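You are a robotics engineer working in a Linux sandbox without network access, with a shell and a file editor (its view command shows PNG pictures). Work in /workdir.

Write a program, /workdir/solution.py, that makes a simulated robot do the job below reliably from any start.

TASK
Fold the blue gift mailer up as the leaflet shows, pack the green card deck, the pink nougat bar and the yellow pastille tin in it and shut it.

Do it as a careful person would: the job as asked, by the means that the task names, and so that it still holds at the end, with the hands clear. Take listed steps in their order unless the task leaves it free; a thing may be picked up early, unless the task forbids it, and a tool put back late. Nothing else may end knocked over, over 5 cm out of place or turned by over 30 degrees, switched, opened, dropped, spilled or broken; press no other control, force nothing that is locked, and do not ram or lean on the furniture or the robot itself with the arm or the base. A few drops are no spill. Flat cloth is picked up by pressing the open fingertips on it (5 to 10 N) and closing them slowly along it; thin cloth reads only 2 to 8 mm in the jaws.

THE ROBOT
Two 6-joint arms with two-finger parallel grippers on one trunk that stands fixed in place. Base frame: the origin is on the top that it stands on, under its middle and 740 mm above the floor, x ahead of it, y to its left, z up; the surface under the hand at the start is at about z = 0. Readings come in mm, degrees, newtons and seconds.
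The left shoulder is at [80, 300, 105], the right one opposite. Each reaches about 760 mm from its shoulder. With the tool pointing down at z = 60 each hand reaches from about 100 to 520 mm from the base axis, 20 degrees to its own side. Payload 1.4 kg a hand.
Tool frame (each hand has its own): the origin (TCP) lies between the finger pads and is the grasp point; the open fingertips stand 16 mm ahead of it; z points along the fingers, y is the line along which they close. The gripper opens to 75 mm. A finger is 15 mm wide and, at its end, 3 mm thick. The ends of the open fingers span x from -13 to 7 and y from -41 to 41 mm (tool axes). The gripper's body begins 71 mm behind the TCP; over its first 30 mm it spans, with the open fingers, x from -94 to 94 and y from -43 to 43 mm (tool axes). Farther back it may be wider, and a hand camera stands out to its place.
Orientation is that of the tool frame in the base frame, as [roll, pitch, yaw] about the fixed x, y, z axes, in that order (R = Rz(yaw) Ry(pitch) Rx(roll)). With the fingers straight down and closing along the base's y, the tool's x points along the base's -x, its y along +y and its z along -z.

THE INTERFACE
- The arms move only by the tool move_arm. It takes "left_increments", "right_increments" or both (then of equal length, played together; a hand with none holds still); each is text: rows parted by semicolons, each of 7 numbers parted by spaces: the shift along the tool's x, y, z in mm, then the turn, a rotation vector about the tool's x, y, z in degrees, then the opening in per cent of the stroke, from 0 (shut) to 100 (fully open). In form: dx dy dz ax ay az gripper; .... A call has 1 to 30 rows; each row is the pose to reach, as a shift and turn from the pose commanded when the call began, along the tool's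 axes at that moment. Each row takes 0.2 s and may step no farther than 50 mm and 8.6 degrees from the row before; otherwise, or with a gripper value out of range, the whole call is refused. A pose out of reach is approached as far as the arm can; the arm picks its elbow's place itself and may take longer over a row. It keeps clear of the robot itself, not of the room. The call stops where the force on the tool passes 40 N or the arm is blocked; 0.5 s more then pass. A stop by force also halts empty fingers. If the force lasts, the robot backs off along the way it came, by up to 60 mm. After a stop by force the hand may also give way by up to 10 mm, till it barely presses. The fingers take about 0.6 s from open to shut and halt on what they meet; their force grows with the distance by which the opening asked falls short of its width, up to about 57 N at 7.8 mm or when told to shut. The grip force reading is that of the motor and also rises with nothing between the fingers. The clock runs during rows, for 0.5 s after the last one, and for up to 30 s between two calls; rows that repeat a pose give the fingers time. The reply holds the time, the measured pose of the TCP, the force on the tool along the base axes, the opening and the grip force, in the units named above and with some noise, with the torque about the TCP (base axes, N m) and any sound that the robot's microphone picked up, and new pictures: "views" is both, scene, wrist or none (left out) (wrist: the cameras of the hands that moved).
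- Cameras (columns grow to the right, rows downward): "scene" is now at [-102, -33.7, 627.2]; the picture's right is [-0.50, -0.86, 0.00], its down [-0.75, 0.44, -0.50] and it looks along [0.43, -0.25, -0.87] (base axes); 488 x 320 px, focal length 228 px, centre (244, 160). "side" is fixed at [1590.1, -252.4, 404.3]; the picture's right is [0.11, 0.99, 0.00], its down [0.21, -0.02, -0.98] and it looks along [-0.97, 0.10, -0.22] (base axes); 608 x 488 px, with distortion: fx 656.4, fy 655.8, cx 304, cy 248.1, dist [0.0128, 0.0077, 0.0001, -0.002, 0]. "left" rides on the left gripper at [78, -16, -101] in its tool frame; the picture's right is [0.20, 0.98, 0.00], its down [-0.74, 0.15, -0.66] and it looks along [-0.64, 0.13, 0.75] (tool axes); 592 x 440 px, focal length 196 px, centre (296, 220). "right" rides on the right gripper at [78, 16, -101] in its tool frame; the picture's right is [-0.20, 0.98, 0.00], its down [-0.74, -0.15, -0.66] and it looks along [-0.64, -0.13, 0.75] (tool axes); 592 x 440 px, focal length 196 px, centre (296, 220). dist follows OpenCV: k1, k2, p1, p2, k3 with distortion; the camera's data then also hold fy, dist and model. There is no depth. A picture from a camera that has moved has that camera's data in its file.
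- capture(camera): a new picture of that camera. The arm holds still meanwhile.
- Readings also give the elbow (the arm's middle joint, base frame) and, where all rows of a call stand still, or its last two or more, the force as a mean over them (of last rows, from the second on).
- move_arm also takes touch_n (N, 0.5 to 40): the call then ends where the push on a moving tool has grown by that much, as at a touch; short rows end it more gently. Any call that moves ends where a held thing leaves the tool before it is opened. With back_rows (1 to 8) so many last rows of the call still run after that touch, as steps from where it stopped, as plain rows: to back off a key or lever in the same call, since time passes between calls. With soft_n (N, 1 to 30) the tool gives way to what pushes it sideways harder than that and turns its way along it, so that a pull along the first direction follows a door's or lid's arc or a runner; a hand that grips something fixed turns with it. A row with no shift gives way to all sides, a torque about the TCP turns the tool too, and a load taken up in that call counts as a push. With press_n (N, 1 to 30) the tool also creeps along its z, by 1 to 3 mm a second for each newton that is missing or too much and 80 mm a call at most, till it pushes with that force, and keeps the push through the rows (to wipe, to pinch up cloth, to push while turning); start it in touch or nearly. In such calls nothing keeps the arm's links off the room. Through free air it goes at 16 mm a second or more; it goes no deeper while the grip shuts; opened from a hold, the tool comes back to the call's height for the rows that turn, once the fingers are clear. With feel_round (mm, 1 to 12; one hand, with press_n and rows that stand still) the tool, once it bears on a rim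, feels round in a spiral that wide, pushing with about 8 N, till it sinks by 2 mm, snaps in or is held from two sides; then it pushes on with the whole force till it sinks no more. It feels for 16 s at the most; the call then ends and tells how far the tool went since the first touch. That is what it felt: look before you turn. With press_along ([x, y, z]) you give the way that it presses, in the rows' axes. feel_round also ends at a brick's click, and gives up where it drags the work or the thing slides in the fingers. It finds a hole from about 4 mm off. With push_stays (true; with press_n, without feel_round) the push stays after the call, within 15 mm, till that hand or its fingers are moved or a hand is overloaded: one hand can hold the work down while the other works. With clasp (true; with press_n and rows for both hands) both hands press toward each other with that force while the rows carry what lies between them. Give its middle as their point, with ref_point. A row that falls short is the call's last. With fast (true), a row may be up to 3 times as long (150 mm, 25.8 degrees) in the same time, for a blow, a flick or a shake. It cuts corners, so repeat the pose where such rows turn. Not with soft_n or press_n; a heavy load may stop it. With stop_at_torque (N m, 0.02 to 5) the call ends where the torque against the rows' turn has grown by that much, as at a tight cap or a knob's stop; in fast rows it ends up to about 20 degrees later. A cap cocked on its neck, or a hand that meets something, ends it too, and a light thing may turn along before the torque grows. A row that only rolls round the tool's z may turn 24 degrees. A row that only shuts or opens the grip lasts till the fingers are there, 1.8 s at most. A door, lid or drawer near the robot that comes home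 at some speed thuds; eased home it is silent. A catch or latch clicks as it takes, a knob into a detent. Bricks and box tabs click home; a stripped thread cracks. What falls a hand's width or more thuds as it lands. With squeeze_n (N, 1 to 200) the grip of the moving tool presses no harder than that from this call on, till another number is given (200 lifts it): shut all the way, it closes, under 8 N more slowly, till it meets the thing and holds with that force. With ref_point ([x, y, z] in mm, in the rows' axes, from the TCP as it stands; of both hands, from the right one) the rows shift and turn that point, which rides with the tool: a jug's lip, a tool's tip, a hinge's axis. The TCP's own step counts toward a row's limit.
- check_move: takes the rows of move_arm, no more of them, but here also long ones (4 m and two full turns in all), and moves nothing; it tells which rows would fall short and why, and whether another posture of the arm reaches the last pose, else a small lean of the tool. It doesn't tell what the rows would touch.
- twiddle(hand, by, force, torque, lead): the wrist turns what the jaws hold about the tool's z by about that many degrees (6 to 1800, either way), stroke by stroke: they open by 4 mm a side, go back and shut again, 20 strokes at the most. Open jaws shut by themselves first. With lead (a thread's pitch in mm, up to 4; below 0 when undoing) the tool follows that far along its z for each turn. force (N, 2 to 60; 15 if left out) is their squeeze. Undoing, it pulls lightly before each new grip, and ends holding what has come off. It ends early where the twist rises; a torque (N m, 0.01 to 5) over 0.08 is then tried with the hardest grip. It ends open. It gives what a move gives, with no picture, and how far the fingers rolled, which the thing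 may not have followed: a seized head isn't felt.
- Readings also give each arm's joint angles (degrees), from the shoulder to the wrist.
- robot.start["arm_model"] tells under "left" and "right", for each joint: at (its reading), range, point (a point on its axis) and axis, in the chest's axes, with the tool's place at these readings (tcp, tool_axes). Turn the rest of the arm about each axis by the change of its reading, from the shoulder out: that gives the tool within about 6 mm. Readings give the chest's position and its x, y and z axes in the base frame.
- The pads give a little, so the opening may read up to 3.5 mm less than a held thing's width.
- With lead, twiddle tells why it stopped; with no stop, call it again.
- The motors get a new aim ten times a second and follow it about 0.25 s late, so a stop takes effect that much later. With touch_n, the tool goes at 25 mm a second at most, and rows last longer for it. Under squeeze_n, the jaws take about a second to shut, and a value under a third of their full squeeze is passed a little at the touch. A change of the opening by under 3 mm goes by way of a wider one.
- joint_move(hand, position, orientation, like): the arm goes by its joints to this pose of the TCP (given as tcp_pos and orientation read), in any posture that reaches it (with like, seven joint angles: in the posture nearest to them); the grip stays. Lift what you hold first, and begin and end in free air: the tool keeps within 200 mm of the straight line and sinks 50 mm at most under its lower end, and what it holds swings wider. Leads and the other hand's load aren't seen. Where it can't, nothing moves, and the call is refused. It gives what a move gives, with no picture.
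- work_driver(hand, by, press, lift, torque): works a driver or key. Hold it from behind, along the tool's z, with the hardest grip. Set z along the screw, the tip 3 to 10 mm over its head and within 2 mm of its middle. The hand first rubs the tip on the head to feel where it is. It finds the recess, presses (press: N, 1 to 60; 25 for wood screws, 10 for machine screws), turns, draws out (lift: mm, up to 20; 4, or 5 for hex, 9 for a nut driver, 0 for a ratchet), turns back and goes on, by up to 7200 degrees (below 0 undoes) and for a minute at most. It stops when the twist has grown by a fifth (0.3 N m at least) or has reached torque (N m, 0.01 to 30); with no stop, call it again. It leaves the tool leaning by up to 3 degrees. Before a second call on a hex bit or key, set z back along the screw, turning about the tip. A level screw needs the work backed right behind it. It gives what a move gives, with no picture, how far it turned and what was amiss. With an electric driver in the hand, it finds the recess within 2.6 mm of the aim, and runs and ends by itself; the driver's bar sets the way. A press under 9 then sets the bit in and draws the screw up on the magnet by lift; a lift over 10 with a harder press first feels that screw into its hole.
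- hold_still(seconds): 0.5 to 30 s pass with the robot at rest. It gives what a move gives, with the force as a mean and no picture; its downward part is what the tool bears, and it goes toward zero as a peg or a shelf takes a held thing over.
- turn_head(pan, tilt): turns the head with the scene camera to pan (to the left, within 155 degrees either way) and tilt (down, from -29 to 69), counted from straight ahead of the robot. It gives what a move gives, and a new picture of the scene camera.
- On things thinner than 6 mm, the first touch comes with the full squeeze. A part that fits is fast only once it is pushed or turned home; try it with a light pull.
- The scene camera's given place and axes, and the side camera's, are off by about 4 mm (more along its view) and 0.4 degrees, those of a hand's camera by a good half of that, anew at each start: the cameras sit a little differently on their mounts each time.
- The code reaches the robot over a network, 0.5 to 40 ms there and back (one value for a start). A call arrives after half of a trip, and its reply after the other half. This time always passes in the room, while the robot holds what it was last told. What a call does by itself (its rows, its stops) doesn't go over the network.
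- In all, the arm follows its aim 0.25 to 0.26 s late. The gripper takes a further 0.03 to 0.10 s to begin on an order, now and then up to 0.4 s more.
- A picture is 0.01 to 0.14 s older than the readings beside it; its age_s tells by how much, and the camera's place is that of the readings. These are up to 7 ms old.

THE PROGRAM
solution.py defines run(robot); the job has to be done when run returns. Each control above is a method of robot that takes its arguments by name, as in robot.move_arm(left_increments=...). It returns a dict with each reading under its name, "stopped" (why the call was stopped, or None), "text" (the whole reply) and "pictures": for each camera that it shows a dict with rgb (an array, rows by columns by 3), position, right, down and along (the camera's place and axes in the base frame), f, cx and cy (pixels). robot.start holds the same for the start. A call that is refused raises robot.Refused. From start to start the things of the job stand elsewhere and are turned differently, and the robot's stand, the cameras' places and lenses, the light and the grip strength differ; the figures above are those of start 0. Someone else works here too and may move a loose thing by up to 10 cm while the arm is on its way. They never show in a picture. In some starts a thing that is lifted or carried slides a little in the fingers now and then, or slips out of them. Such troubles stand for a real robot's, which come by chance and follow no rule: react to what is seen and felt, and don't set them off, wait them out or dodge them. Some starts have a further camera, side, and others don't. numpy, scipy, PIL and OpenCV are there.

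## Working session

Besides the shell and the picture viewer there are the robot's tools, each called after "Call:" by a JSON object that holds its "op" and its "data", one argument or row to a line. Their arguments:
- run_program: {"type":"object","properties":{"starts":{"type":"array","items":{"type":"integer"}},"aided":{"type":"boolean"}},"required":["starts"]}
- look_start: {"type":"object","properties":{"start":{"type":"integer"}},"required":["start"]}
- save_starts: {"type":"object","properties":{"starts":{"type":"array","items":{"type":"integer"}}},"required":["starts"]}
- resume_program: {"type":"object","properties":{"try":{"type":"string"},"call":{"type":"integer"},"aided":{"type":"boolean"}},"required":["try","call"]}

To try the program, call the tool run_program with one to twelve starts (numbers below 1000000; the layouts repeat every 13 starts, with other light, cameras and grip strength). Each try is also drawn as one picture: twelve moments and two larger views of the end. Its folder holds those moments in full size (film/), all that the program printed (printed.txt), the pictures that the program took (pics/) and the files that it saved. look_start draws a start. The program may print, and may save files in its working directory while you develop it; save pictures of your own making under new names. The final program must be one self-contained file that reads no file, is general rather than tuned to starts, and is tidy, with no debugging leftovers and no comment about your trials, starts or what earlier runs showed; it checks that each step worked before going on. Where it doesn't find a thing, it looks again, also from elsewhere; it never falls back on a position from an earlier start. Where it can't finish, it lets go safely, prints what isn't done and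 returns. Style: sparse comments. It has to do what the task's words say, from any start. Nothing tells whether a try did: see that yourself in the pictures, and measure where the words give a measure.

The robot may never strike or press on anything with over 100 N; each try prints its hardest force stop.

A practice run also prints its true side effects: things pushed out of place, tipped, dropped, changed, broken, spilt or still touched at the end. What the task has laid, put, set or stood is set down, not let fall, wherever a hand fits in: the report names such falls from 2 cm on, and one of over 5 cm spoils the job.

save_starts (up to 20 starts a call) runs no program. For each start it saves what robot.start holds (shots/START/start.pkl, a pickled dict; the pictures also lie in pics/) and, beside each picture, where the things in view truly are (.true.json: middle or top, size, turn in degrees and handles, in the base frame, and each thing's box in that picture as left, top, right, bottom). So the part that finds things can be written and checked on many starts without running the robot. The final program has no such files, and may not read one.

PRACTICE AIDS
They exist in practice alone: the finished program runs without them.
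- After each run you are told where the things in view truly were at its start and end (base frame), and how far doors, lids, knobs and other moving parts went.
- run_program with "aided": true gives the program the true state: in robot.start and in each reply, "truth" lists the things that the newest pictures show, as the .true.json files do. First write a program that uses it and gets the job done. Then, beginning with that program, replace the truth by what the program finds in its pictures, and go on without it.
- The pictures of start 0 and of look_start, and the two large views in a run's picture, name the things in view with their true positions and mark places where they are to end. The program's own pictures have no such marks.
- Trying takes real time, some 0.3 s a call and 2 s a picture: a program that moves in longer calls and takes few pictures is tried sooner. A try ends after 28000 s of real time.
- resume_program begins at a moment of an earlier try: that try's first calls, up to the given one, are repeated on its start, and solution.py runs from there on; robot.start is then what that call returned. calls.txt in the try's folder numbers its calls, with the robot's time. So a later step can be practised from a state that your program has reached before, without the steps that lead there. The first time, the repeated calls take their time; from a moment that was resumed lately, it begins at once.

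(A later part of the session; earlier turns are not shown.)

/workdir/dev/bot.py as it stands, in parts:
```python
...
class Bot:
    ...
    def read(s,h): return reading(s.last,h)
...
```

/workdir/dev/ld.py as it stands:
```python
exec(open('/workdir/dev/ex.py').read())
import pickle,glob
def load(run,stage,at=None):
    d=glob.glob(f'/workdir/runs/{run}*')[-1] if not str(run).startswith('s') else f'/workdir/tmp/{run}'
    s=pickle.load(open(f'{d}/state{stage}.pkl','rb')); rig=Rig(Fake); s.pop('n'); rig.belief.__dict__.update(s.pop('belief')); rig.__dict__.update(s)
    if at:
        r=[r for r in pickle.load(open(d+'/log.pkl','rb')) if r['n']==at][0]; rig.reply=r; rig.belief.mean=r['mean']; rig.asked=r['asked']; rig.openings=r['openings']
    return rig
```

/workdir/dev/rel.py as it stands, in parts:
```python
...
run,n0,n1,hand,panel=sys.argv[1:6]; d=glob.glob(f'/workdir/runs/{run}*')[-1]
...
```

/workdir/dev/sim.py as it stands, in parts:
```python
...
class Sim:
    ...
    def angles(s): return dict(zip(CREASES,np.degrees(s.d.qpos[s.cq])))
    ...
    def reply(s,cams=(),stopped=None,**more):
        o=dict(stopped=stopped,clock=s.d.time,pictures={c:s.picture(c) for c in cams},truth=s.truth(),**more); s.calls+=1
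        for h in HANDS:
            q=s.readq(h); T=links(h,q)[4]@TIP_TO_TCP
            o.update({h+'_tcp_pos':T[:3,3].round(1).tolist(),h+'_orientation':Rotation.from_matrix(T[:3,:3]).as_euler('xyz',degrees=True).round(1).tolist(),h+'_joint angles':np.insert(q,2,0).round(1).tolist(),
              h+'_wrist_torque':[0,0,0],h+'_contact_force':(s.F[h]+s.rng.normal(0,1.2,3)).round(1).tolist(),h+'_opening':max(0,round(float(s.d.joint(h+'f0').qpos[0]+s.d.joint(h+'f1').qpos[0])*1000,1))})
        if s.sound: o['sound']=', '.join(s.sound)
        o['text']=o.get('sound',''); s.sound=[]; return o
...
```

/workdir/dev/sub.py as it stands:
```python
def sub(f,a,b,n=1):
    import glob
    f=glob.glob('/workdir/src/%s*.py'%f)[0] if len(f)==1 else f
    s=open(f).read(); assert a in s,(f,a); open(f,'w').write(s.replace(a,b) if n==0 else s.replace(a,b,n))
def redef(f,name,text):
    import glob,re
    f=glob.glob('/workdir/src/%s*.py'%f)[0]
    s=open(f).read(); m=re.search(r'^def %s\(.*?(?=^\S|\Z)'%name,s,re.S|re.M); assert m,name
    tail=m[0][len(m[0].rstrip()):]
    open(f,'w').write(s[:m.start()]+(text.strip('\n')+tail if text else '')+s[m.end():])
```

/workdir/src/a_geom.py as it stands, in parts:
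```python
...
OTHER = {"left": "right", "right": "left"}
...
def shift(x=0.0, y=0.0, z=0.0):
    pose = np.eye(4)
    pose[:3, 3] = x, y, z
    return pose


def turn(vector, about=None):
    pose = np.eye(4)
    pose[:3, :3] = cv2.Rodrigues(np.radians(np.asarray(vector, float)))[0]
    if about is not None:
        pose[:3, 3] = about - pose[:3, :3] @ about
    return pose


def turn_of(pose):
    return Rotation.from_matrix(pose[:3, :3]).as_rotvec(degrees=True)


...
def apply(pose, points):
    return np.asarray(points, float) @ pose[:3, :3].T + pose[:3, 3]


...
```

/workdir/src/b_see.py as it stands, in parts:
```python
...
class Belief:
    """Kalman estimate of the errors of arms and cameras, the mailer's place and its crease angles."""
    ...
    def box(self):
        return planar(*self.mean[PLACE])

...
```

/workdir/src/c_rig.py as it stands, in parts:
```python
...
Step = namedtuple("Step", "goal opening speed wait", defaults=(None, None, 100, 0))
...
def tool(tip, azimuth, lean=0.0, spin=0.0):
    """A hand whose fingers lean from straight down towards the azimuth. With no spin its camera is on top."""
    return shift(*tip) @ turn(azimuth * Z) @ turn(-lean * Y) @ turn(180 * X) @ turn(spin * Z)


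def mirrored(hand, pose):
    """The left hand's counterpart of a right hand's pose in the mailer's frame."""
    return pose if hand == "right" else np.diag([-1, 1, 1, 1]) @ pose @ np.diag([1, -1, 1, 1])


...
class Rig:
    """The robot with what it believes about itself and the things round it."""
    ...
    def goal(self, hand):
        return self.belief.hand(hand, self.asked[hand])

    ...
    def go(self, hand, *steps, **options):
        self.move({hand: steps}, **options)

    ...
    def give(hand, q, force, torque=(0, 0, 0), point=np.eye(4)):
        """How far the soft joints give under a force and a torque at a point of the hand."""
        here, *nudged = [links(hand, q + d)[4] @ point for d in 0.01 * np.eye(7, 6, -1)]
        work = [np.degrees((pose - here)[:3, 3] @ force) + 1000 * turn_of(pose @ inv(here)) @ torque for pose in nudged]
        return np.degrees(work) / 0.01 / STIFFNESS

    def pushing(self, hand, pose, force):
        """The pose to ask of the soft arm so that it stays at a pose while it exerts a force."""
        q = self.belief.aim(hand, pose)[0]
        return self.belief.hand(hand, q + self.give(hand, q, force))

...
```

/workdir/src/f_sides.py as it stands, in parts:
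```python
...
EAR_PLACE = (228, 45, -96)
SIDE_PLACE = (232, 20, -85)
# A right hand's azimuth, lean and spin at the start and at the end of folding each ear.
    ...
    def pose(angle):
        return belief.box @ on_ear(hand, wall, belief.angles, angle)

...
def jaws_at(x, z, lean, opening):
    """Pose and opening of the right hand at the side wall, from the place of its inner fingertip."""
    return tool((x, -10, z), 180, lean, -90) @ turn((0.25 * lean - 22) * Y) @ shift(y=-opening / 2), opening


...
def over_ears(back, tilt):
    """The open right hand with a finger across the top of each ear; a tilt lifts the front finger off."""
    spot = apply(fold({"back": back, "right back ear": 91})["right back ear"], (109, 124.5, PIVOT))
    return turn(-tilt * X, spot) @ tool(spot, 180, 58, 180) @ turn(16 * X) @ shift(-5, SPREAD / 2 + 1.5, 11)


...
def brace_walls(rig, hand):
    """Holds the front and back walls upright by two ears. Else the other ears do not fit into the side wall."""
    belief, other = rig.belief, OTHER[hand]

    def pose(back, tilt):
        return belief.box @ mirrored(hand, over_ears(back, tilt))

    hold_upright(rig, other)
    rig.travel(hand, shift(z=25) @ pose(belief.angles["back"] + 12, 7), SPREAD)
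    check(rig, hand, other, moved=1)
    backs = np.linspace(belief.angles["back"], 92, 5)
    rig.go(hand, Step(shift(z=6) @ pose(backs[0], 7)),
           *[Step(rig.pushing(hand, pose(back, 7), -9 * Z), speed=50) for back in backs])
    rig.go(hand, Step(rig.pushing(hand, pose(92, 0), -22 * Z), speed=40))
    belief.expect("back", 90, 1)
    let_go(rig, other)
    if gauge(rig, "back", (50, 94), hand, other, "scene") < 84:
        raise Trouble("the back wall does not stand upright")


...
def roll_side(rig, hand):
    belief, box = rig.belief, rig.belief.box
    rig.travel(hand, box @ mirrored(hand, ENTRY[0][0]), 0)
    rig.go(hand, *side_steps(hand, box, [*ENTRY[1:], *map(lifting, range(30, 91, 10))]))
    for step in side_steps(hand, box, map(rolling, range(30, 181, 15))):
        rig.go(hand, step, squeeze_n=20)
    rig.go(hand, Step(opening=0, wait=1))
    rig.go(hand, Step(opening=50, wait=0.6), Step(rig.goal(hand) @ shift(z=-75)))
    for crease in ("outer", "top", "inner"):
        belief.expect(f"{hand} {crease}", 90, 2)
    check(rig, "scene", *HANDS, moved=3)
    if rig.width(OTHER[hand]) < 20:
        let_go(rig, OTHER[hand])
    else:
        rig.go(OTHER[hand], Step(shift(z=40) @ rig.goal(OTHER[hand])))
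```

```bash
cd /workdir; cat > tmp/e.py <<'E'
exec(open('/workdir/dev/sub.py').read())
sub('f','''    return tool((x, -10, z), 180, lean, -90) @ turn((0.25 * lean - 22) * Y) @ shift(y=-opening / 2), opening''',
'''    slant = np.interp(x, (70, 170), (21, 5))
    return tool((x, -17, z), 180, lean, -90) @ turn(-slant * Y) @ shift(y=-opening / 2), opening''')
sub('f','SIDE_PLACE = (232, 20, -85)','SIDE_PLACE = (236, 28, -82)')
E
python tmp/e.py;  time ./rs 3 6 7 moves=1; ./so 3 7 70 190 | grep -v "fit .* [lr] [01]" | grep -v '^ *m .* 0$'
```

```text
== 7 roll the right wall
> roll_side right call 194 t340
 m 195 t345 r d[0 1 1] F[-1 1 1] o0.0 | 252 26 4 -90 2
 m 196 t349 r d[-1 0 0] F[1 0 1] o72.0 | 252 24 7 -91 3 B86 lfe91 rbe90 ro87 rt3 ri3
 m 197 t350 r d[3 -2 -2] F[-4 -12 5] o72.3 | 254 24 8 -90 4 rbe91 ro90 rt32 ri4
 m 198 t351 r d[2 -2 -1] F[-3 -9 2] o71.9 | 253 24 8 -90 4 rt49
 m 199 t352 r d[1 -2 -1] F[0 -4 4] o70.8 | 252 24 8 -90 4 rt63
 m 200 t353 r d[0 -3 -1] F[2 -3 0] o68.6 | 251 23 8 -91 4 lbe81 rt69 ri16
 m 201 t355 r d[0 -3 -1] F[0 0 0] o65.7 | 251 23 8 -91 4 ri30
 m 202 t356 r d[0 -2 0] F[0 -4 1] o62.4 | 251 24 6 -91 3 ri42
 m 203 t357 r d[0 -2 0] F[-2 -3 2] o57.5 | 250 26 2 -91 0 lfe87 lbe75 ri50
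 m 204 t357 r d[1 -2 1] F[1 0 2] o48.6 | 250 26 2 -91 0 rt75 ri60
 m 205 t358 r d[2 -3 1] F[1 -2 0] o37.3 | 249 26 2 -91 0 rt82 ri69
 m 206 t359 r d[3 -3 2] F[2 -3 3] o24.0 | 250 25 2 -91 0 lbe73 rt87 ri79
 !! 207 sound a click
 m 207 t360 r d[3 -3 3] F[0 -3 4] o9.7 | 249 25 2 -91 0 rt90 ri90
 m 209 t364 r d[0 0 -1] F[-1 -2 0] o50.0 | 248 24 3 -91 1
 fit 212 slr 0.96 box [247.5 25.6 -90.7] t1 l[3.6 -0.3 1. ] r[1.8 1.1 -0.3] F 90/91 B 89/88 lfe 94/87 lbe 86/73 lo 0/4 rfe 88/90 rbe 84/90 ro 90/90 rt 90/90 ri 90/90
 m 213 t365 l d[0 0 0] F[2 1 1] o58.0 | 254 38 2 -89 0 F85 lfe90 lbe84 rbe90
 hits {'Lfin-left back ear': 12, 'Lfin-left front ear': 23, 'Rfin-right inner': 16, 'Rfin-right outer': 17, 'Rheel-right outer': 12, 'Rheel-right inner': 7}
== done 7 call 213 t365 cpu3
ALL DONE
end t364.5 {} box [247.5 25.6 -90.7] t0 l[-10.6 2.2 1.1] r[-10.4 10.7 -0.6] F 90/85 B 89/85 lfe 94/90 lbe 86/84 lo 0/4 rfe 88/90 rbe 84/90 ro 90/90 rt 90/90 ri 90/90
items ([423.8, 389.2, 8.0], -0.4, 0) ([229.0, -412.0, 8.0], 85.0, 0) ([37.3, -471.1, 8.1], -0.4, 0)
real	0m11.672s
user	0m11.510s
sys	0m0.152s
```

```bash
cd /workdir; cat > tmp/e.py <<'E'
exec(open('/workdir/dev/sub.py').read())
sub('f','''        rig.go(OTHER[hand], Step(shift(z=40) @ rig.goal(OTHER[hand])))''',
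'''        lifted = shift(z=12) @ rig.pose(OTHER[hand])
        rig.go(OTHER[hand], Step(lifted, speed=40), Step(lifted @ shift(-20, 0, -60)))''')
E
python tmp/e.py;  ./rs 3 7 9 moves=1; ./so 3 7 50 190 | grep -v "fit .* [lr] [01]" | grep -v '^ *m .* 0$' | tail -n 36; ./mk 4 7 035_start3 moves=2
```

```text
 > hold_upright right call 220 t377
 m 221 t377 r d[1 2 2] F[-1 -1 4] o2.8 | 241 -22 2 -99 1 F91
 hits {'Rfin-front': 6}
 m 222 t381 l d[0 1 0] F[2 2 0] o0.0 | 241 -21 3 -99 1
 m 223 t382 r d[1 2 2] F[0 2 4] o2.8 | 241 -23 17 -99 10
 m 224 t384 l d[0 1 -1] F[-1 -2 -2] o0.0 | 240 -22 17 -99 10
 m 225 t386 l d[0 1 -1] F[0 1 0] o0.0 r d[1 2 3] F[0 0 5] o2.7 | 241 -21 3 -99 1 lo47 lt2 li2
 m 226 t391 l d[0 -1 0] F[0 -1 0] o0.0 | 242 -21 3 -99 1 lo23 lt-0 li-0
 fit 228 ls 0.98 box [243.1 -25. -98.6] t1 r[-4.9 -3.2 0.1] F 90/91 B 88/85 lfe 94/90 lbe 86/84 lo 25/23 rfe 85/90 rbe 83/90 ro 92/90 rt 89/90 ri 90/90
 hits {'Rfin-front': 6, 'Lfin-left inner': 2}
== done 8 call 228 t391 cpu4
== 9 roll the left wall
> roll_side left call 228 t391
 m 229 t392 l d[0 -1 0] F[2 -1 -1] o0.0 | 242 -21 3 -99 1
 m 230 t396 l d[0 1 0] F[-1 -1 0] o72.0 | 242 -21 3 -99 1 lbe90 lo89 lt4 li3
 m 231 t397 l d[3 2 -2] F[0 6 0] o72.4 | 243 -23 2 -99 1 lt31 li5
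 m 232 t398 l d[2 2 -3] F[3 2 2] o71.9 | 242 -22 3 -99 1 lt46
 m 233 t399 l d[2 2 -2] F[1 4 -1] o70.7 | 242 -22 3 -99 1 lt59
 m 234 t401 l d[2 2 -1] F[0 3 1] o68.6 | 242 -22 3 -99 1 lt67 li11
 m 235 t402 l d[2 2 0] F[2 2 1] o65.7 | 242 -22 3 -99 1 lt69 li24
 m 236 t403 l d[1 3 0] F[1 4 0] o62.4 | 242 -21 3 -99 1 li39
 m 237 t404 l d[2 3 1] F[0 2 2] o57.5 | 242 -21 3 -99 1 lt72 li51
 m 238 t404 l d[2 3 1] F[-1 3 1] o48.7 | 242 -20 3 -99 1 lt77 li61
 m 239 t405 l d[2 4 0] F[1 2 1] o37.3 | 242 -19 3 -99 1 lt81 li71
 m 240 t406 l d[2 4 1] F[1 4 3] o24.0 | 242 -20 3 -99 1 lfe93 lt85 li81
 !! 241 sound a click
 m 241 t407 l d[0 4 0] F[0 0 -1] o9.6 | 243 -20 3 -100 1 lfe90 lt90 li90
 m 242 t408 l d[1 5 -1] F[1 2 0] o9.3 | 244 -20 4 -100 1
 m 243 t411 l d[0 0 -1] F[1 1 0] o50.0 | 242 -17 4 -99 2
 fit 246 slr 0.81 box [241.3 -20.2 -98.6] t2 l[-2.1 0.5 0.5] r[-4.4 -0.9 0.5] F 90/91 B 88/85 lfe 94/90 lbe 86/90 lo 90/90 lt 90/90 li 90/90 rfe 85/90 rbe 83/90 ro 92/90 rt 89/90 ri 90/90
 m 247 t413 r d[0 0 0] F[-1 -1 0] o34.0 | 247 -21 2 -96 0 F85 rbe90
 hits {'Rfin-front': 14, 'Lfin-left inner': 13, 'Lfin-left outer': 19, 'Lheel-left outer': 15, 'Lheel-left inner': 9}
== done 9 call 247 t413 cpu4
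ALL DONE
end t412.5 {} box [241.3 -20.2 -98.6] t0 l[2.6 1.8 0.5] r[0.9 6.7 0.4] F 90/85 B 88/85 lfe 94/90 lbe 86/90 lo 90/90 lt 90/90 li 90/90 rfe 85/90 rbe 83/90 ro 92/90 rt 89/90 ri 90/90
items ([423.8, 389.2, 8.1], -0.4, 0) ([229.0, -412.0, 8.0], 85.0, 0) ([37.3, -471.1, 8.0], -0.4, 0)
resume at call 140
```

```bash
cd /workdir; ./mk 4 9 035_start3 moves=1
```

```text
resume at call 140
```

Call:
{"op": "resume_program", "data": {
  "try": "035_start3",
  "call": 140,
  "aided": true
}}

```text
start 3: the program ran to its end; ended at 408 s after 78 calls; force stops 0; side effects: gift box left front ear is still touched; picture: runs/045_start3/film.png
truly, at the start (base frame, mm): blue gift mailer middle [184.0, 52.0, 2.0], turned -112.0 degrees; green card deck middle [422.0, 190.0, 8.0], turned 55.0 degrees; blue gift mailer inside top [188.0, 50.0, 3.0], turned -112.0 degrees; pink nougat bar middle [229.0, -412.0, 8.0], turned 85.0 degrees; yellow pastille tin middle [254.0, -214.0, 8.0], turned 125.0 degrees; mailer leaflet middle [428.0, -342.0, 133.0], turned -94.0 degrees; blue gift mailer left inner wall middle [262.0, 246.0, 2.0], turned to 0.0 degrees (shut 90.0, open 0.0); blue gift mailer left wall top middle [248.0, 209.0, 2.0], turned to 0.0 degrees (shut 90.0, open 0.0); blue gift mailer right lid wing middle [309.0, -116.0, 2.0], turned to 0.0 degrees (shut 90.0, open 0.0); blue gift mailer left back ear middle [309.0, 124.0, 2.0], turned to 0.0 degrees (shut 90.0, open 0.0); blue gift mailer left outer wall middle [233.0, 172.0, 2.0], turned to -0.0 degrees (shut 90.0, open 0.0); blue gift mailer left lid wing middle [391.0, 86.0, 2.0], turned to 0.0 degrees (shut 90.0, open 0.0); blue gift mailer right back ear middle [224.0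, -87.0, 2.0], turned to 0.0 degrees (shut 90.0, open 0.0); blue gift mailer right inner wall middle [106.0, -142.0, 2.0], turned to 0.0 degrees (shut 90.0, open 0.0); blue gift mailer right wall top middle [121.0, -106.0, 2.0], turned to 0.0 degrees (shut 90.0, open 0.0); blue gift mailer left front ear middle [144.0, 191.0, 2.0], turned to -0.0 degrees (shut 90.0, open 0.0)
truly, at the end (base frame, mm): blue gift mailer middle [234.0, 15.0, 2.0], turned -86.0 degrees; green card deck middle [424.0, 365.0, 8.0], turned 120.0 degrees; blue gift mailer inside top [238.0, 16.0, 3.0], turned -86.0 degrees; pink nougat bar middle [229.0, -412.0, 8.0], turned 85.0 degrees; yellow pastille tin middle [73.0, -467.0, 8.0], turned 0.0 degrees; blue gift mailer left back ear middle [270.0, 115.0, 42.0], turned to 72.7 degrees (shut 90.0, open 0.0); blue gift mailer left front ear middle [199.0, 104.0, 36.0], turned to 87.1 degrees (shut 90.0, open 0.0); blue gift mailer right front ear middle [211.0, -75.0, 36.0], turned to 93.2 degrees (shut 90.0, open 0.0); blue gift mailer left outer wall middle [225.0, 145.0, 2.0], turned to 0.1 degrees (shut 90.0, open 0.0); blue gift mailer front wall middle [181.0, 12.0, 38.0], turned to 91.9 degrees (shut 90.0, open 0.0); blue gift mailer left lid wing middle [314.0, 130.0, 122.0], turned to 9.4 degrees (shut 90.0, open 0.0); blue gift mailer back wall middle [299.0, 20.0, 36.0], turned to 72.2 degrees (shut 90.0, open 0.0); blue gift mailer right back ear middle [282.0, -70.0, 42.0], turned to 92.7 degrees (shut 90.0, open 0.0); blue gift mailer right outer wall middle [243.0, -112.0, 14.0], turned to 19.1 degrees (shut 90.0, open 0.0); blue gift mailer lid middle [326.0, 22.0, 121.0], turned to 0.2 degrees (shut 90.0, open 0.0); blue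 gift mailer right wall top middle [245.0, -150.0, 27.0], turned to 1.2 degrees (shut 90.0, open 0.0)
truly, parts that move: blue gift mailer left inner wall turns from 90 (shut) to 0 (open) degrees: 0 at the start, 0 to 0.1 on the way, 0.1 at the end; blue gift mailer left wall top turns from 90 (shut) to 0 (open) degrees: 0 at the start, -0.1 to 0 on the way, -0 at the end; blue gift mailer right lid wing turns from 90 (shut) to 0 (open) degrees: 0 at the start, 0 to 0.8 on the way, 0.8 at the end; blue gift mailer left back ear turns from 90 (shut) to 0 (open) degrees: 0 at the start, 0 to 146.1 on the way, 72.7 at the end; blue gift mailer left outer wall turns from 90 (shut) to 0 (open) degrees: -0 at the start, -0 to 8.5 on the way, 0.1 at the end; blue gift mailer left lid wing turns from 90 (shut) to 0 (open) degrees: 0 at the start, 0 to 9.5 on the way, 9.4 at the end; blue gift mailer right back ear turns from 90 (shut) to 0 (open) degrees: 0 at the start, 0 to 162.3 on the way, 92.7 at the end; blue gift mailer right inner wall turns from 90 (shut) to 0 (open) degrees: 0 at the start, 0 to 6.6 on the way, 1.2 at the end
failed
```

```bash
cd /workdir; ./so 045 4 90 210 | grep -v "fit .* [lr] [01]" | grep -v '^ *m .* 0$' | grep -v "work_place\|side_place"
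```

```text
 m 145 t270 r d[1 1 1] F[0 1 1] o2.6 | 226 -42 2 -79 0 B70
 fit 147 sr 0.88 box [229.6 -36.5 -78.8] err [3.6 5.5 0.2] z2 t0 F 77/76 B 73/70
 > fold_ear left back call 147 t270
 m 150 t280 l d[-1 2 0] F[-1 2 0] o0.0 | 233 -48 2 -82 0 B56 lbe146 lw8
 m 152 t288 l d[0 0 0] F[0 -1 1] o0.0 | 232 -47 2 -81 0 lbe83
 fit 154 ls 0.85 box [233.2 -41.5 -79.5] err [1.2 5.5 1.5] z2 t0 F 77/76 B 57/57 lbe 77/83 lw 1/8
 > fold_ear left front call 154 t288
 m 157 t298 l d[0 6 -1] F[1 3 0] o0.0 | 231 -46 2 -80 0 lfe155
 m 159 t300 l d[0 0 0] F[-1 0 -1] o0.0 | 231 -46 2 -80 0 lfe89
 fit 161 ls 0.95 box [231.3 -42.1 -79.7] err [0.3 3.9 0.3] z2 t0 F 78/76 B 57/58 lfe 92/89 lbe 79/83 lw 1/8
== done 4 call 162 t302 cpu7
== 5 fold the right ears in
> fold_ears right call 162 t302
 m 163 t307 r d[0 2 1] F[-1 2 -1] o33.7 | 230 -45 2 -80 0 B58
 > bring left [214. 38. 0. -104.] call 163 t307
 fit 169 sl 0.89 box [214.9 39.9 -103.5] err [-0.1 6.9 0.5] z2 t0 F 81/77 B 57/58 lfe 91/88 lbe 80/83 lw 1/8
 > fold_ear right back call 169 t319
 m 172 t330 r d[-1 -3 0] F[-1 -2 0] o0.0 | 216 35 2 -104 0 B56 rbe158
 m 173 t334 r d[-2 -3 0] F[0 -1 0] o0.0 | 216 35 2 -104 0 B54 rbe162
 m 174 t338 r d[1 -1 0] F[0 0 -2] o0.0 | 216 34 2 -104 0 rbe93
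 fit 176 rs 0.92 box [215.5 38. -103.1] err [-0.5 4. 0.9] z2 t0 F 79/78 B 53/54 lfe 87/88 lbe 81/83 lw 1/8 rbe 88/93
 > fold_ear right front call 176 t338
 m 179 t348 r d[0 -8 -2] F[0 -2 1] o0.0 | 219 36 2 -104 0 B56 rfe164
 m 180 t350 r d[-1 -2 -1] F[1 -1 -1] o0.0 | 218 35 2 -104 0 rfe93
 fit 182 rs 0.88 box [217. 39.1 -103.2] err [-1. 4.1 0.8] z2 t0 F 77/77 B 53/56 lfe 87/88 lbe 85/83 lw 1/8 rfe 96/93 rbe 88/93
== done 5 call 183 t352 cpu5
== 6 raise the right wall
> raise_side right call 183 t352
 > bring left [231. 20. 0. -84.] call 184 t355
 m 188 t362 l d[0 0 1] F[0 1 -1] o2.6 | 232 16 2 -85 0 B58
 fit 190 sl 0.80 box [230. 19.8 -84.6] err [-2. 3.8 0.4] z2 t0 F 78/77 B 54/58 lfe 85/88 lbe 85/83 lw 1/8 rfe 97/93 rbe 96/93
 > prise_side right call 190 t362
 > hold_upright left call 190 t362
 m 191 t363 l d[1 0 0] F[-1 3 2] o2.6 | 233 15 2 -84 0 F91
 m 193 t368 l d[0 1 0] F[0 -2 2] o2.6 | 231 17 15 -85 8 lo8
 m 194 t370 r d[-1 0 -1] F[0 -1 -1] o0.0 | 231 17 15 -85 8 ro2
 m 195 t372 l d[0 -1 1] F[0 1 0] o2.6 r d[-1 -2 -3] F[0 -1 0] o0.0 | 233 14 2 -85 0 lo1 ro44 rt8 ri7
 m 196 t377 r d[-1 0 0] F[-1 0 0] o0.0 | 233 14 2 -85 0 ro20 rt1 ri1
 fit 198 rs 0.85 box [233.8 20.1 -84. ] err [0.8 6.1 1. ] z2 t0 F 92/90 B 54/59 lfe 84/88 lbe 84/83 lw 1/8 rfe 97/93 rbe 95/93 ro 21/20
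 m 199 t379 l d[0 -1 0] F[0 1 0] o33.7 | 233 14 2 -85 0 F77
 fit 204 slr 0.99 box [233.5 19.5 -84.4] err [0.5 5.5 0.6] z2 t0 F 68/77 B 54/59 lfe 84/88 lbe 85/83 lw 1/8 rfe 97/93 rbe 95/93 ro 22/20
 fit 207 rs 0.68 box [231.4 19.4 -84.5] err [-1.6 5.4 0.5] z2 t0 F 68/77 B 54/59 lfe 84/88 lbe 85/83 lw 1/8 rfe 97/93 rbe 95/93 ro 22/20
 fit 207 rs 0.68 box [231.4 19.4 -84.6] err [-1.6 5.4 0.4] z2 t0 F 68/77 B 54/59 lfe 84/88 lbe 85/83 lw 1/8 rfe 97/93 rbe 95/93 ro 22/20
 m 208 t396 r d[1 -1 1] F[0 1 0] o2.6 | 232 14 2 -85 0 F68
 > brace_walls left call 208 t396
 > hold_upright right call 208 t396
 m 209 t398 r d[2 2 1] F[-2 -1 0] o2.6 | 234 17 2 -85 0 F91
 m 210 t402 l d[0 2 0] F[1 0 1] o57.6 | 234 15 2 -86 0 B53
 fit 212 lr 0.82 box [233.2 19.5 -85.8] err [-0.8 4.5 0.2] z2 t0 F 91/92 B 54/53 lfe 85/88 lbe 85/83 lw 1/10 rfe 97/93 rbe 96/93 ro 21/19
 m 213 t405 l d[6 -5 9] F[1 -1 2] o57.6 | 234 15 2 -86 0 B86 lbe70
 m 214 t406 l d[12 -14 23] F[1 -1 8] o57.4 | 234 15 2 -86 0 B72 lbe73
 fit 218 lrs 0.83 box [232.1 19.8 -85.1] err [-1.9 4.8 0.9] z2 t0 F 91/92 B 72/72 lfe 85/87 lbe 85/73 lw 1/9 rfe 97/93 rbe 95/93 ro 21/19
FAILED ['run:1842', '<lambda>:1763', 'raise_side:1734', 'brace_walls:1700'] Trouble('the back wall does not stand upright')
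end t407.9 {} box [232.1 19.8 -85.1] err [-1.9 4.8 0.9] z2 t0 F 91/92 B 72/72 lfe 85/87 lbe 85/73 lw 1/9 rfe 97/93 rbe 95/93 ro 21/19
items ([424.0, 365.0, 8.0], 120.0, 0) ([229.0, -412.0, 8.0], 85.0, 0) ([73.0, -467.0, 8.0], 0.0, 0)
```

```bash
cd /workdir; cat dev/mont.py; ls runs/045_start3 runs/045_start3/film | tr '\n' ' '; rm -f tmp/a.png; python - <<'E'
import cv2,glob,numpy as np
d='/workdir/runs/045_start3/'
a=[cv2.resize(cv2.imread(d+n),(592,440)) for n in('ov_218_l.jpg','ov_218_r.jpg')]
s=cv2.imread(d+'ov_218_s.jpg')[60:240,120:362]; a.append(cv2.resize(s,(592,440),interpolation=cv2.INTER_CUBIC)); a.append(cv2.imread(d+'ov_212_l.jpg'))
cv2.imwrite('/workdir/tmp/a.png',np.vstack([np.hstack(a[:2]),np.hstack(a[2:])]))
E
```

```text
import sys,cv2,numpy as np
# usage: mont.py out cols scale files...   (wrist pictures are turned upright)
out,cols,sc=sys.argv[1],int(sys.argv[2]),float(sys.argv[3])
ims=[]
for f in sys.argv[4:]:
    crop=None
    if '@' in f: f,c=f.split('@'); crop=list(map(int,c.split(',')))
    im=cv2.imread(f)
    if f.endswith(('_left.png','_right.png')): im=im[::-1,::-1].copy()
    if crop: im=im[crop[1]:crop[3],crop[0]:crop[2]]
    im=cv2.resize(im,None,fx=sc,fy=sc,interpolation=cv2.INTER_CUBIC if sc>1 else cv2.INTER_AREA)
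    cv2.putText(im,f.split('/')[-1][:-4],(3,14),0,0.5,(0,0,255),1); ims.append(im)
H=max(i.shape[0] for i in ims);W=max(i.shape[1] for i in ims)
ims=[cv2.copyMakeBorder(i,0,H-i.shape[0],0,W-i.shape[1],0) for i in ims]
while len(ims)%cols: ims.append(ims[0]*0)
cv2.imwrite(out,np.vstack([np.hstack(ims[i:i+cols]) for i in range(0,len(ims),cols)]))
runs/045_start3: calls.txt film film.png log.pkl out.txt ov_143_r.jpg ov_147_r.jpg ov_147_s.jpg ov_149_l.jpg ov_154_l.jpg ov_154_s.jpg ov_156_l.jpg ov_161_l.jpg ov_161_s.jpg ov_165_l.jpg ov_169_l.jpg ov_169_s.jpg ov_171_r.jpg ov_176_r.jpg ov_176_s.jpg ov_178_r.jpg ov_182_r.jpg ov_182_s.jpg ov_186_l.jpg ov_190_l.jpg ov_190_s.jpg ov_198_r.jpg ov_198_s.jpg ov_204_l.jpg ov_204_r.jpg ov_204_s.jpg ov_206_r.jpg ov_207_r.jpg ov_207_s.jpg ov_212_l.jpg ov_212_r.jpg ov_218_l.jpg ov_218_r.jpg ov_218_s.jpg pics printed.txt solution.py state5.pkl state6.pkl  runs/045_start3/film: 00_251s.png 01_268s.png 02_288s.png 03_288s.png 04_317s.png 05_319s.png 06_338s.png 07_350s.png 08_377s.png 09_386s.png 10_408s.png 11_408s.png 
```

View /workdir/tmp/a.png

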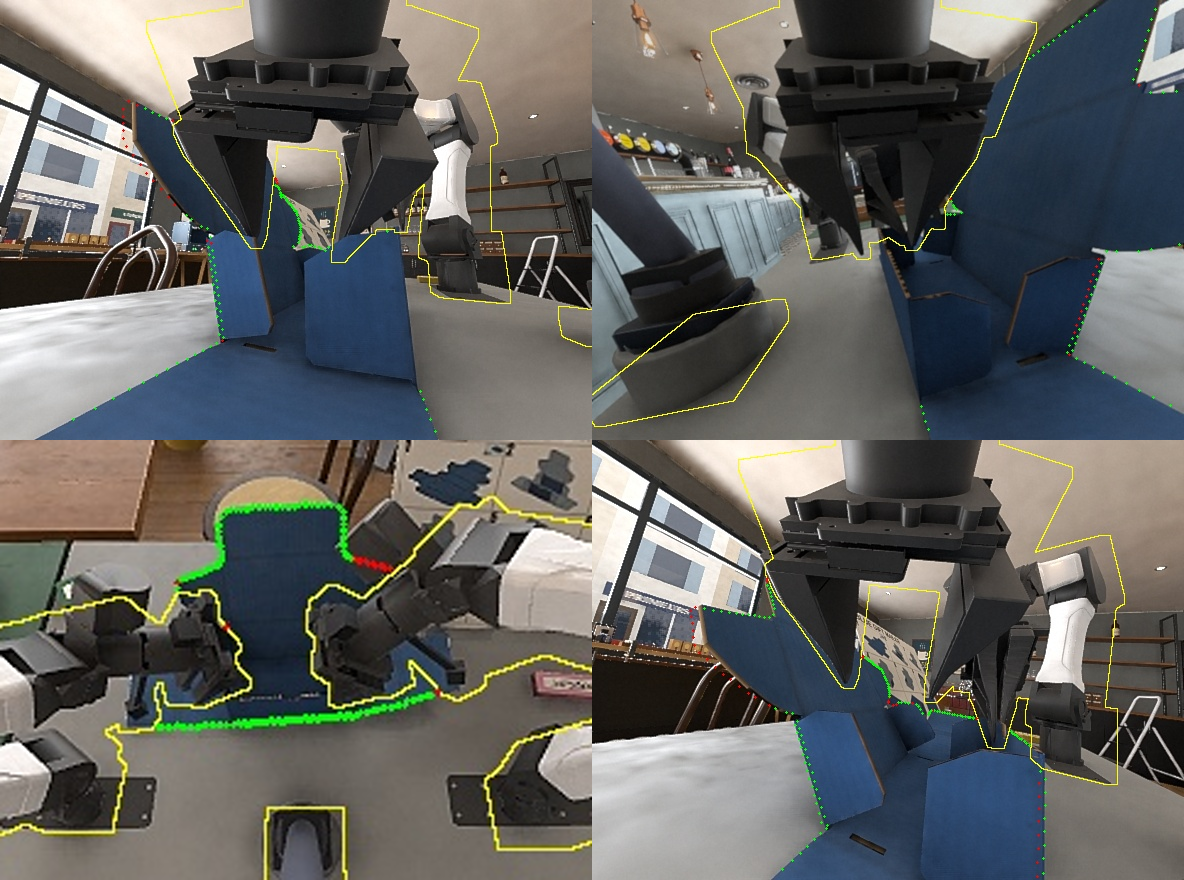

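```bash
cd /workdir; cat dev/rel.py; cat > tmp/q.py <<'E'
exec(open('/workdir/dev/ld.py').read())
import pickle
B=Belief()
for r in pickle.load(open('/workdir/runs/045_start3/log.pkl','rb')):
    if r['n'] in (210,213,214,218):
        B.mean=r['mean']; q=np.delete(r['left_joint angles'],2); P=mirrored('left',inv(B.box)@B.hand('left',q)); T=over_ears(92,7 if r['n']==213 else 0)
        print(r['n'],(P-T)[:3,3],turn_of(P@inv(T)),'tips',apply(P,[(5,-30.5,0),(5,30.5,0)]).ravel(),'dq',q-r['asked']['left'],r['left_contact_force'],r['left_wrist_torque'])
print(q,Rig.give('left',q,-22*Z))
E
python tmp/q.py; grep -n "kp\|KP\|STIFF\|fric" dev/sim.py | cut -c1-300
```

```text
"""rel run n0 n1 hand panel : fingertip in a panel's true frame"""
import sys
exec(open('/workdir/dev/ld.py').read()); np.set_printoptions(precision=1,suppress=True,linewidth=200)
exec(open('/workdir/dev/trace.py').read().split('def true_line')[0])
run,n0,n1,hand,panel=sys.argv[1:6]; d=glob.glob(f'/workdir/runs/{run}*')[-1]
rig=Rig(Fake); T={}
for f in glob.glob(d+'/state*.pkl')[:1]: rig.belief.__dict__.update(pickle.load(open(f,'rb'))['belief'])
off=np.zeros(3)
for r in pickle.load(open(d+'/log.pkl','rb')):
    for t in r.get('truth') or []:
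        n=t['name'].replace('blue gift mailer','').strip() or 'base'; T[TRUE_NAMES.get(n,n)]=t
    rig.reply=r; rig.belief.mean=r['mean']; rig.asked=r['asked']; b=T['base']
    if r['cov'] is not None: off=r['mean'][PLACE]-[*b['centre'][:2],b['yaw']]
    if int(n0)<=r['n']<=int(n1):
        A={c:T[c]['now'] for c in CREASES if 'now' in T.get(c,{})}
        P=inv(fold(A,planar(*(off+[*b['centre'][:2],b['yaw']])))[panel])
        print(r['n'],'%.0f'%A.get(panel,0),'tip',(P@rig.pose(hand))[:3,3],'goal',(P@rig.goal(hand))[:3,3],'dq',rig.joints(hand)-rig.asked[hand],'F',P[:3,:3]@rig.force(hand))
        from scipy.spatial import ConvexHull
        PP=fold(A,planar(*(off+[*b['centre'][:2],b['yaw']]))); o=[]
        for h in HANDS:
            sh=[apply(rig.pose(h),s) for s in hand_shapes(h,rig.width(h))]+arm_shapes(h,rig.joints(h))
            for i,s in enumerate(sh):
                E=ConvexHull(s).equations
                if s[:,2].min()<3 and i<12: o.append('%s%d-table %.0f'%(h[0],i,s[:,2].min()))
                for k,n in enumerate(PANELS):
                    e=SAMPLES[OWNERS==k]; e=np.vstack([e.mean(0)+(e-e.mean(0))*f for f in (1,.8,.6,.4,.2)]); g=(apply(PP[n],e)@E[:,:3].T+E[:,3]).max(1)-1.5
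                    if g.min()<4: o.append('%s%d-%s %.0f %s'%(h[0],i,short(n),g.min(),e[g.argmin()][:2].round()))
        print('     ',*o)
210 [ 1.8 31.9 30.1] [-7.3 -0.3 -0.4] tips [82.7 67.2 92.2 68.   8.  90.7] dq [-0.1 -0.1 -0.2  0.7  0.3  0.1] [1.1, 0.5, 1.4] [-0.04, -0.02, 0.03]
213 [ 1.5  3.9 -0.9] [ 1.4 -0.6 -0.5] tips [ 82.5  38.8  65.3  67.8 -20.4  62. ] dq [ 0.2 -0.4 -0.3 -1.9  0.  -0.8] [0.8, -1.2, 1.6] [0.01, -0.12, -0.03]
214 [ 1.4  3.5 -2.2] [-0.5  0.3 -1.6] tips [ 82.9  38.8  63.2  67.  -19.5  54.8] dq [-0.5 -0.4 -0.7 -5.2 -1.6  0.7] [0.6, -1.0, 7.8] [0.04, 0.35, 0.07]
218 [ 1.6  3.7 -2.7] [-0.5  0.2 -1.7] tips [ 83.2  39.   62.7  67.2 -19.2  54.3] dq [-0.5 -0.3 -0.7 -5.2 -1.5  0.7] [1.8, -0.3, 8.0] [0.01, 0.32, -0.01]
[ 38.9 -44.7 161.1   4.6  65.9 -21.3] [0.  0.8 1.2 4.  2.1 0.4]
31:            return f'<geom name="{name}#{i}" type="mesh" mesh="m{i}" mass="{mass}" contype="{ct}" conaffinity="{ca}" friction="{mu} .003 .0001" condim="{4 if mu>1 else 3}"/>'
33:        W+=f'<geom name="table#" type="box" size=".53 .31 .015" pos="{fmt([L["table"][0]/1000,L["table"][1]/1000,-.015])}" euler="0 0 {np.radians(L["table"][2])}" contype="8" conaffinity="7" friction="{mut}"/>'
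48:                W+=f'<body name="{h}{i}" gravcomp="1" pos="{fmt(np.array(p)/1000)}" euler="{fmt(r.normal(0,.002,3)*err)}"><joint name="{h}{i}" axis="{fmt(a)}" armature=".03" frictionloss="{[.5,.5,.5,.08,.04,.04][i]}"/>'+(ge or '<inertial pos="0 0 0" mass=".1" diaginertia="1e-4 1e-4 1e-4"/>')
49:                kp=[300,400,440,60,18,15][i]; act+=f'<position joint="{h}{i}" kp="{kp}" kv="{kp*.08}"/>'
50:            W+='</body>'*6; act+=f'<position joint="{h}f0" kp="29000" forcerange="-114 114"/>'
87:        m.jnt_stiffness[s.cj]=k*s.wid; m.qpos_spring[s.cq]=s.rest; m.dof_frictionloss[s.cd]=.002*s.wid
```

```bash
cd /workdir; cat > tmp/e.py <<'E'
exec(open('/workdir/dev/sub.py').read())
sub('f','''    backs = np.linspace(belief.angles["back"], 92, 5)''','''    backs = np.linspace(belief.angles["back"], 94, 5)''')
sub('f','pose(back, 7), -9 * Z)','pose(back, 7), -14 * Z)')
sub('f','''    rig.go(hand, Step(rig.pushing(hand, pose(92, 0), -22 * Z), speed=40))
''','''    for tilt in range(7, -4, -1):
        rig.go(hand, Step(rig.pushing(hand, pose(94, tilt), -24 * Z), speed=40))
        if rig.reply[hand + "_wrist_torque"] @ belief.box[:3, 0] < 0.08:
            break
''')
E
python tmp/e.py; ./rs 3 6 9 moves=1; ./so 3 6 200 150 | grep -A14 "> brace"; ./so 3 6 2 150;  ./mk 6 9 045_start3 moves=1
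```

```text
failed
 > brace_walls left call 184 t329
 > hold_upright right call 184 t329
 m 185 t331 r d[2 2 2] F[0 -1 2] o2.8 | 256 28 2 -90 0 F91
 hits {'Rfin-front': 9}
 m 186 t335 l d[1 1 0] F[0 1 -1] o58.0 | 256 28 2 -90 0
 fit 188 lr 0.95 box [253.7 26.4 -89.6] t0 l[-0. -0. 1.1] r[-3. -0.2 -0.1] F 90/91 B 71/71 lfe 94/93 lbe 87/85 lo 0/3 rfe 88/90 rbe 84/84 ro 24/24
 m 189 t338 l d[4 -11 16] F[-3 -2 17] o57.9 | 254 28 2 -90 0 B88
 m 190 t339 l d[4 -19 25] F[-6 0 26] o57.7 | 254 28 2 -90 0 ro22
 m 191 t340 r d[-1 0 -1] F[0 0 3] o34.0 | 257 27 2 -88 0 F73 lbe83 rbe82 ro14
 fit 194 lrs 0.88 box [255.1 26.7 -88.4] t0 l[1. 0. 1.2] r[-1.8 0.3 -0.1] F 90/73 B 90/90 lfe 94/92 lbe 87/83 lo 0/4 rfe 88/90 rbe 84/82 ro 24/14
 hits {'Rfin-front': 9, 'Lfin-left back ear': 28}
== done 6 call 194 t340 cpu7
== 7 roll the right wall
> roll_side right call 194 t340
 m 195 t346 r d[0 0 0] F[-1 1 1] o0.0 | 262 25 2 -86 0
end t374.9 {} box [265.5 25.8 -83.4] t0 r[2.5 5.1 0.3] F 90/73 B 90/70 lfe 94/90 lbe 87/84 lo 0/4 rfe 88/87 rbe 84/85 ro 89/50 rt 90/34 ri 90/68
items ([423.8, 389.2, 8.0], -0.4, 0) ([229.0, -412.0, 8.0], 85.0, 0) ([37.3, -471.1, 8.1], -0.4, 0)
resume at call 183
```

Call:
{"op": "resume_program", "data": {
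  "try": "045_start3",
  "call": 183,
  "aided": true
}}

```text
start 3: the program ran to its end; ended at 411 s after 38 calls; force stops 0; side effects: gift box left front ear is still touched; gift box left back ear is still touched; picture: runs/046_start3/film.png
truly, at the start (base frame, mm): blue gift mailer middle [184.0, 52.0, 2.0], turned -112.0 degrees; green card deck middle [422.0, 190.0, 8.0], turned 55.0 degrees; blue gift mailer inside top [188.0, 50.0, 3.0], turned -112.0 degrees; pink nougat bar middle [229.0, -412.0, 8.0], turned 85.0 degrees; yellow pastille tin middle [254.0, -214.0, 8.0], turned 125.0 degrees; mailer leaflet middle [428.0, -342.0, 133.0], turned -94.0 degrees; blue gift mailer left inner wall middle [262.0, 246.0, 2.0], turned to 0.0 degrees (shut 90.0, open 0.0); blue gift mailer left wall top middle [248.0, 209.0, 2.0], turned to 0.0 degrees (shut 90.0, open 0.0); blue gift mailer right lid wing middle [309.0, -116.0, 2.0], turned to 0.0 degrees (shut 90.0, open 0.0); blue gift mailer left back ear middle [309.0, 124.0, 2.0], turned to 0.0 degrees (shut 90.0, open 0.0); blue gift mailer left outer wall middle [233.0, 172.0, 2.0], turned to -0.0 degrees (shut 90.0, open 0.0); blue gift mailer left lid wing middle [391.0, 86.0, 2.0], turned to 0.0 degrees (shut 90.0, open 0.0); blue gift mailer right back ear middle [224.0, -87.0, 2.0], turned to 0.0 degrees (shut 90.0, open 0.0); blue gift mailer right inner wall middle [106.0, -142.0, 2.0], turned to 0.0 degrees (shut 90.0, open 0.0); blue gift mailer right wall top middle [121.0, -106.0, 2.0], turned to 0.0 degrees (shut 90.0, open 0.0); blue gift mailer left front ear middle [144.0, 191.0, 2.0], turned to -0.0 degrees (shut 90.0, open 0.0)
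truly, at the end (base frame, mm): blue gift mailer middle [233.0, 14.0, 2.0], turned -86.0 degrees; green card deck middle [424.0, 365.0, 8.0], turned 120.0 degrees; blue gift mailer inside top [237.0, 14.0, 3.0], turned -86.0 degrees; pink nougat bar middle [229.0, -412.0, 8.0], turned 85.0 degrees; yellow pastille tin middle [73.0, -467.0, 8.0], turned 0.0 degrees; blue gift mailer left back ear middle [262.0, 116.0, 38.0], turned to 64.8 degrees (shut 90.0, open 0.0); blue gift mailer left front ear middle [199.0, 102.0, 36.0], turned to 89.1 degrees (shut 90.0, open 0.0); blue gift mailer left lid wing middle [284.0, 125.0, 127.0], turned to 16.3 degrees (shut 90.0, open 0.0); blue gift mailer right front ear middle [211.0, -77.0, 36.0], turned to 93.2 degrees (shut 90.0, open 0.0); blue gift mailer left outer wall middle [225.0, 143.0, 2.0], turned to 0.0 degrees (shut 90.0, open 0.0); blue gift mailer front wall middle [181.0, 10.0, 38.0], turned to 92.0 degrees (shut 90.0, open 0.0); blue gift mailer back wall middle [290.0, 17.0, 38.0], turned to 85.1 degrees (shut 90.0, open 0.0); blue gift mailer left wall top middle [222.0, 183.0, 2.0], turned to -0.0 degrees (shut 90.0, open 0.0); blue gift mailer right back ear middle [272.0, -73.0, 39.0], turned to 92.6 degrees (shut 90.0, open 0.0); blue gift mailer lid middle [299.0, 18.0, 126.0], turned to -0.6 degrees (shut 90.0, open 0.0); blue gift mailer right outer wall middle [242.0, -114.0, 13.0], turned to 18.7 degrees (shut 90.0, open 0.0)
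truly, parts that move: blue gift mailer left inner wall turns from 90 (shut) to 0 (open) degrees: 0 at the start, 0 to 0.1 on the way, 0.1 at the end; blue gift mailer left wall top turns from 90 (shut) to 0 (open) degrees: 0 at the start, -0.1 to 0 on the way, -0 at the end; blue gift mailer right lid wing turns from 90 (shut) to 0 (open) degrees: 0 at the start, 0 to 0.8 on the way, 0.8 at the end; blue gift mailer left back ear turns from 90 (shut) to 0 (open) degrees: 0 at the start, 0 to 146.1 on the way, 64.8 at the end; blue gift mailer left outer wall turns from 90 (shut) to 0 (open) degrees: -0 at the start, -0 to 8.5 on the way, 0 at the end; blue gift mailer left lid wing turns from 90 (shut) to 0 (open) degrees: 0 at the start, 0 to 21.6 on the way, 16.3 at the end; blue gift mailer right back ear turns from 90 (shut) to 0 (open) degrees: 0 at the start, 0 to 162.3 on the way, 92.6 at the end; blue gift mailer right inner wall turns from 90 (shut) to 0 (open) degrees: 0 at the start, 0 to 6.5 on the way, 1.2 at the end
failed
```

```bash
cd /workdir; ./so 046 6 190 190 | grep -A100 "> brace" | grep -v "fit .* [lr] [01]" | grep -v "work_place\|side_place"
```

```text
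 > brace_walls left call 208 t396
 > hold_upright right call 208 t396
 m 209 t398 r d[2 1 1] F[-2 -1 3] o2.6 | 233 16 2 -85 0 F91 B60
 m 210 t402 l d[-1 1 0] F[1 0 1] o57.6 | 234 13 2 -87 0 B52 lw22
 fit 212 lr 0.61 box [233.2 18.4 -86.1] err [-0.8 5.4 0.9] z2 t0 F 90/92 B 54/52 lfe 85/88 lbe 85/83 lw 1/22 rfe 96/93 rbe 95/93 ro 21/19
 fit 213 lrs 0.69 box [234. 19.1 -86.6] err [0. 6.1 0.4] z2 t0 F 91/92 B 54/52 lfe 85/88 lbe 85/83 lw 1/22 rfe 96/93 rbe 95/93 ro 21/19
 fit 213 lrs 0.69 box [234.2 19.4 -86.6] err [0.2 6.4 0.4] z2 t0 F 91/92 B 54/52 lfe 86/88 lbe 85/83 lw 1/22 rfe 95/93 rbe 96/93 ro 21/19
 m 214 t407 l d[11 -8 13] F[2 0 4] o57.6 | 233 14 2 -86 0 B84 lbe64 lw15
 m 215 t408 l d[14 -14 21] F[-1 -1 7] o57.6 | 233 14 2 -86 0
 m 216 t408 l d[15 -15 21] F[0 0 9] o57.6 | 233 14 2 -86 0
 m 217 t409 l d[14 -15 21] F[1 0 9] o57.6 | 233 14 2 -86 0
 m 218 t411 r d[0 -1 0] F[0 0 -2] o33.7 | 233 14 2 -86 0
 fit 221 lrs 0.81 box [232.2 18.6 -85.3] err [-0.8 4.6 0.7] z2 t0 F 91/92 B 84/85 lfe 85/89 lbe 85/65 lw 1/16 rfe 96/93 rbe 95/93 ro 21/19
FAILED ['run:1845', '<lambda>:1766', 'raise_side:1737', 'brace_walls:1703'] Trouble('the back wall does not stand upright')
end t411.1 {} box [232.2 18.6 -85.3] err [-0.8 4.6 0.7] z2 t0 F 91/92 B 84/85 lfe 85/89 lbe 85/65 lw 1/16 rfe 96/93 rbe 95/93 ro 21/19
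items ([424.0, 365.0, 8.0], 120.0, 0) ([229.0, -412.0, 8.0], 85.0, 0) ([73.0, -467.0, 8.0], 0.0, 0)
```

```bash
cd /workdir; cp runs/045_start3/state6.pkl runs/046_start3/; ./mk 7 9 046_start3 at=221 moves=1
```

```text
resume at call 221
```

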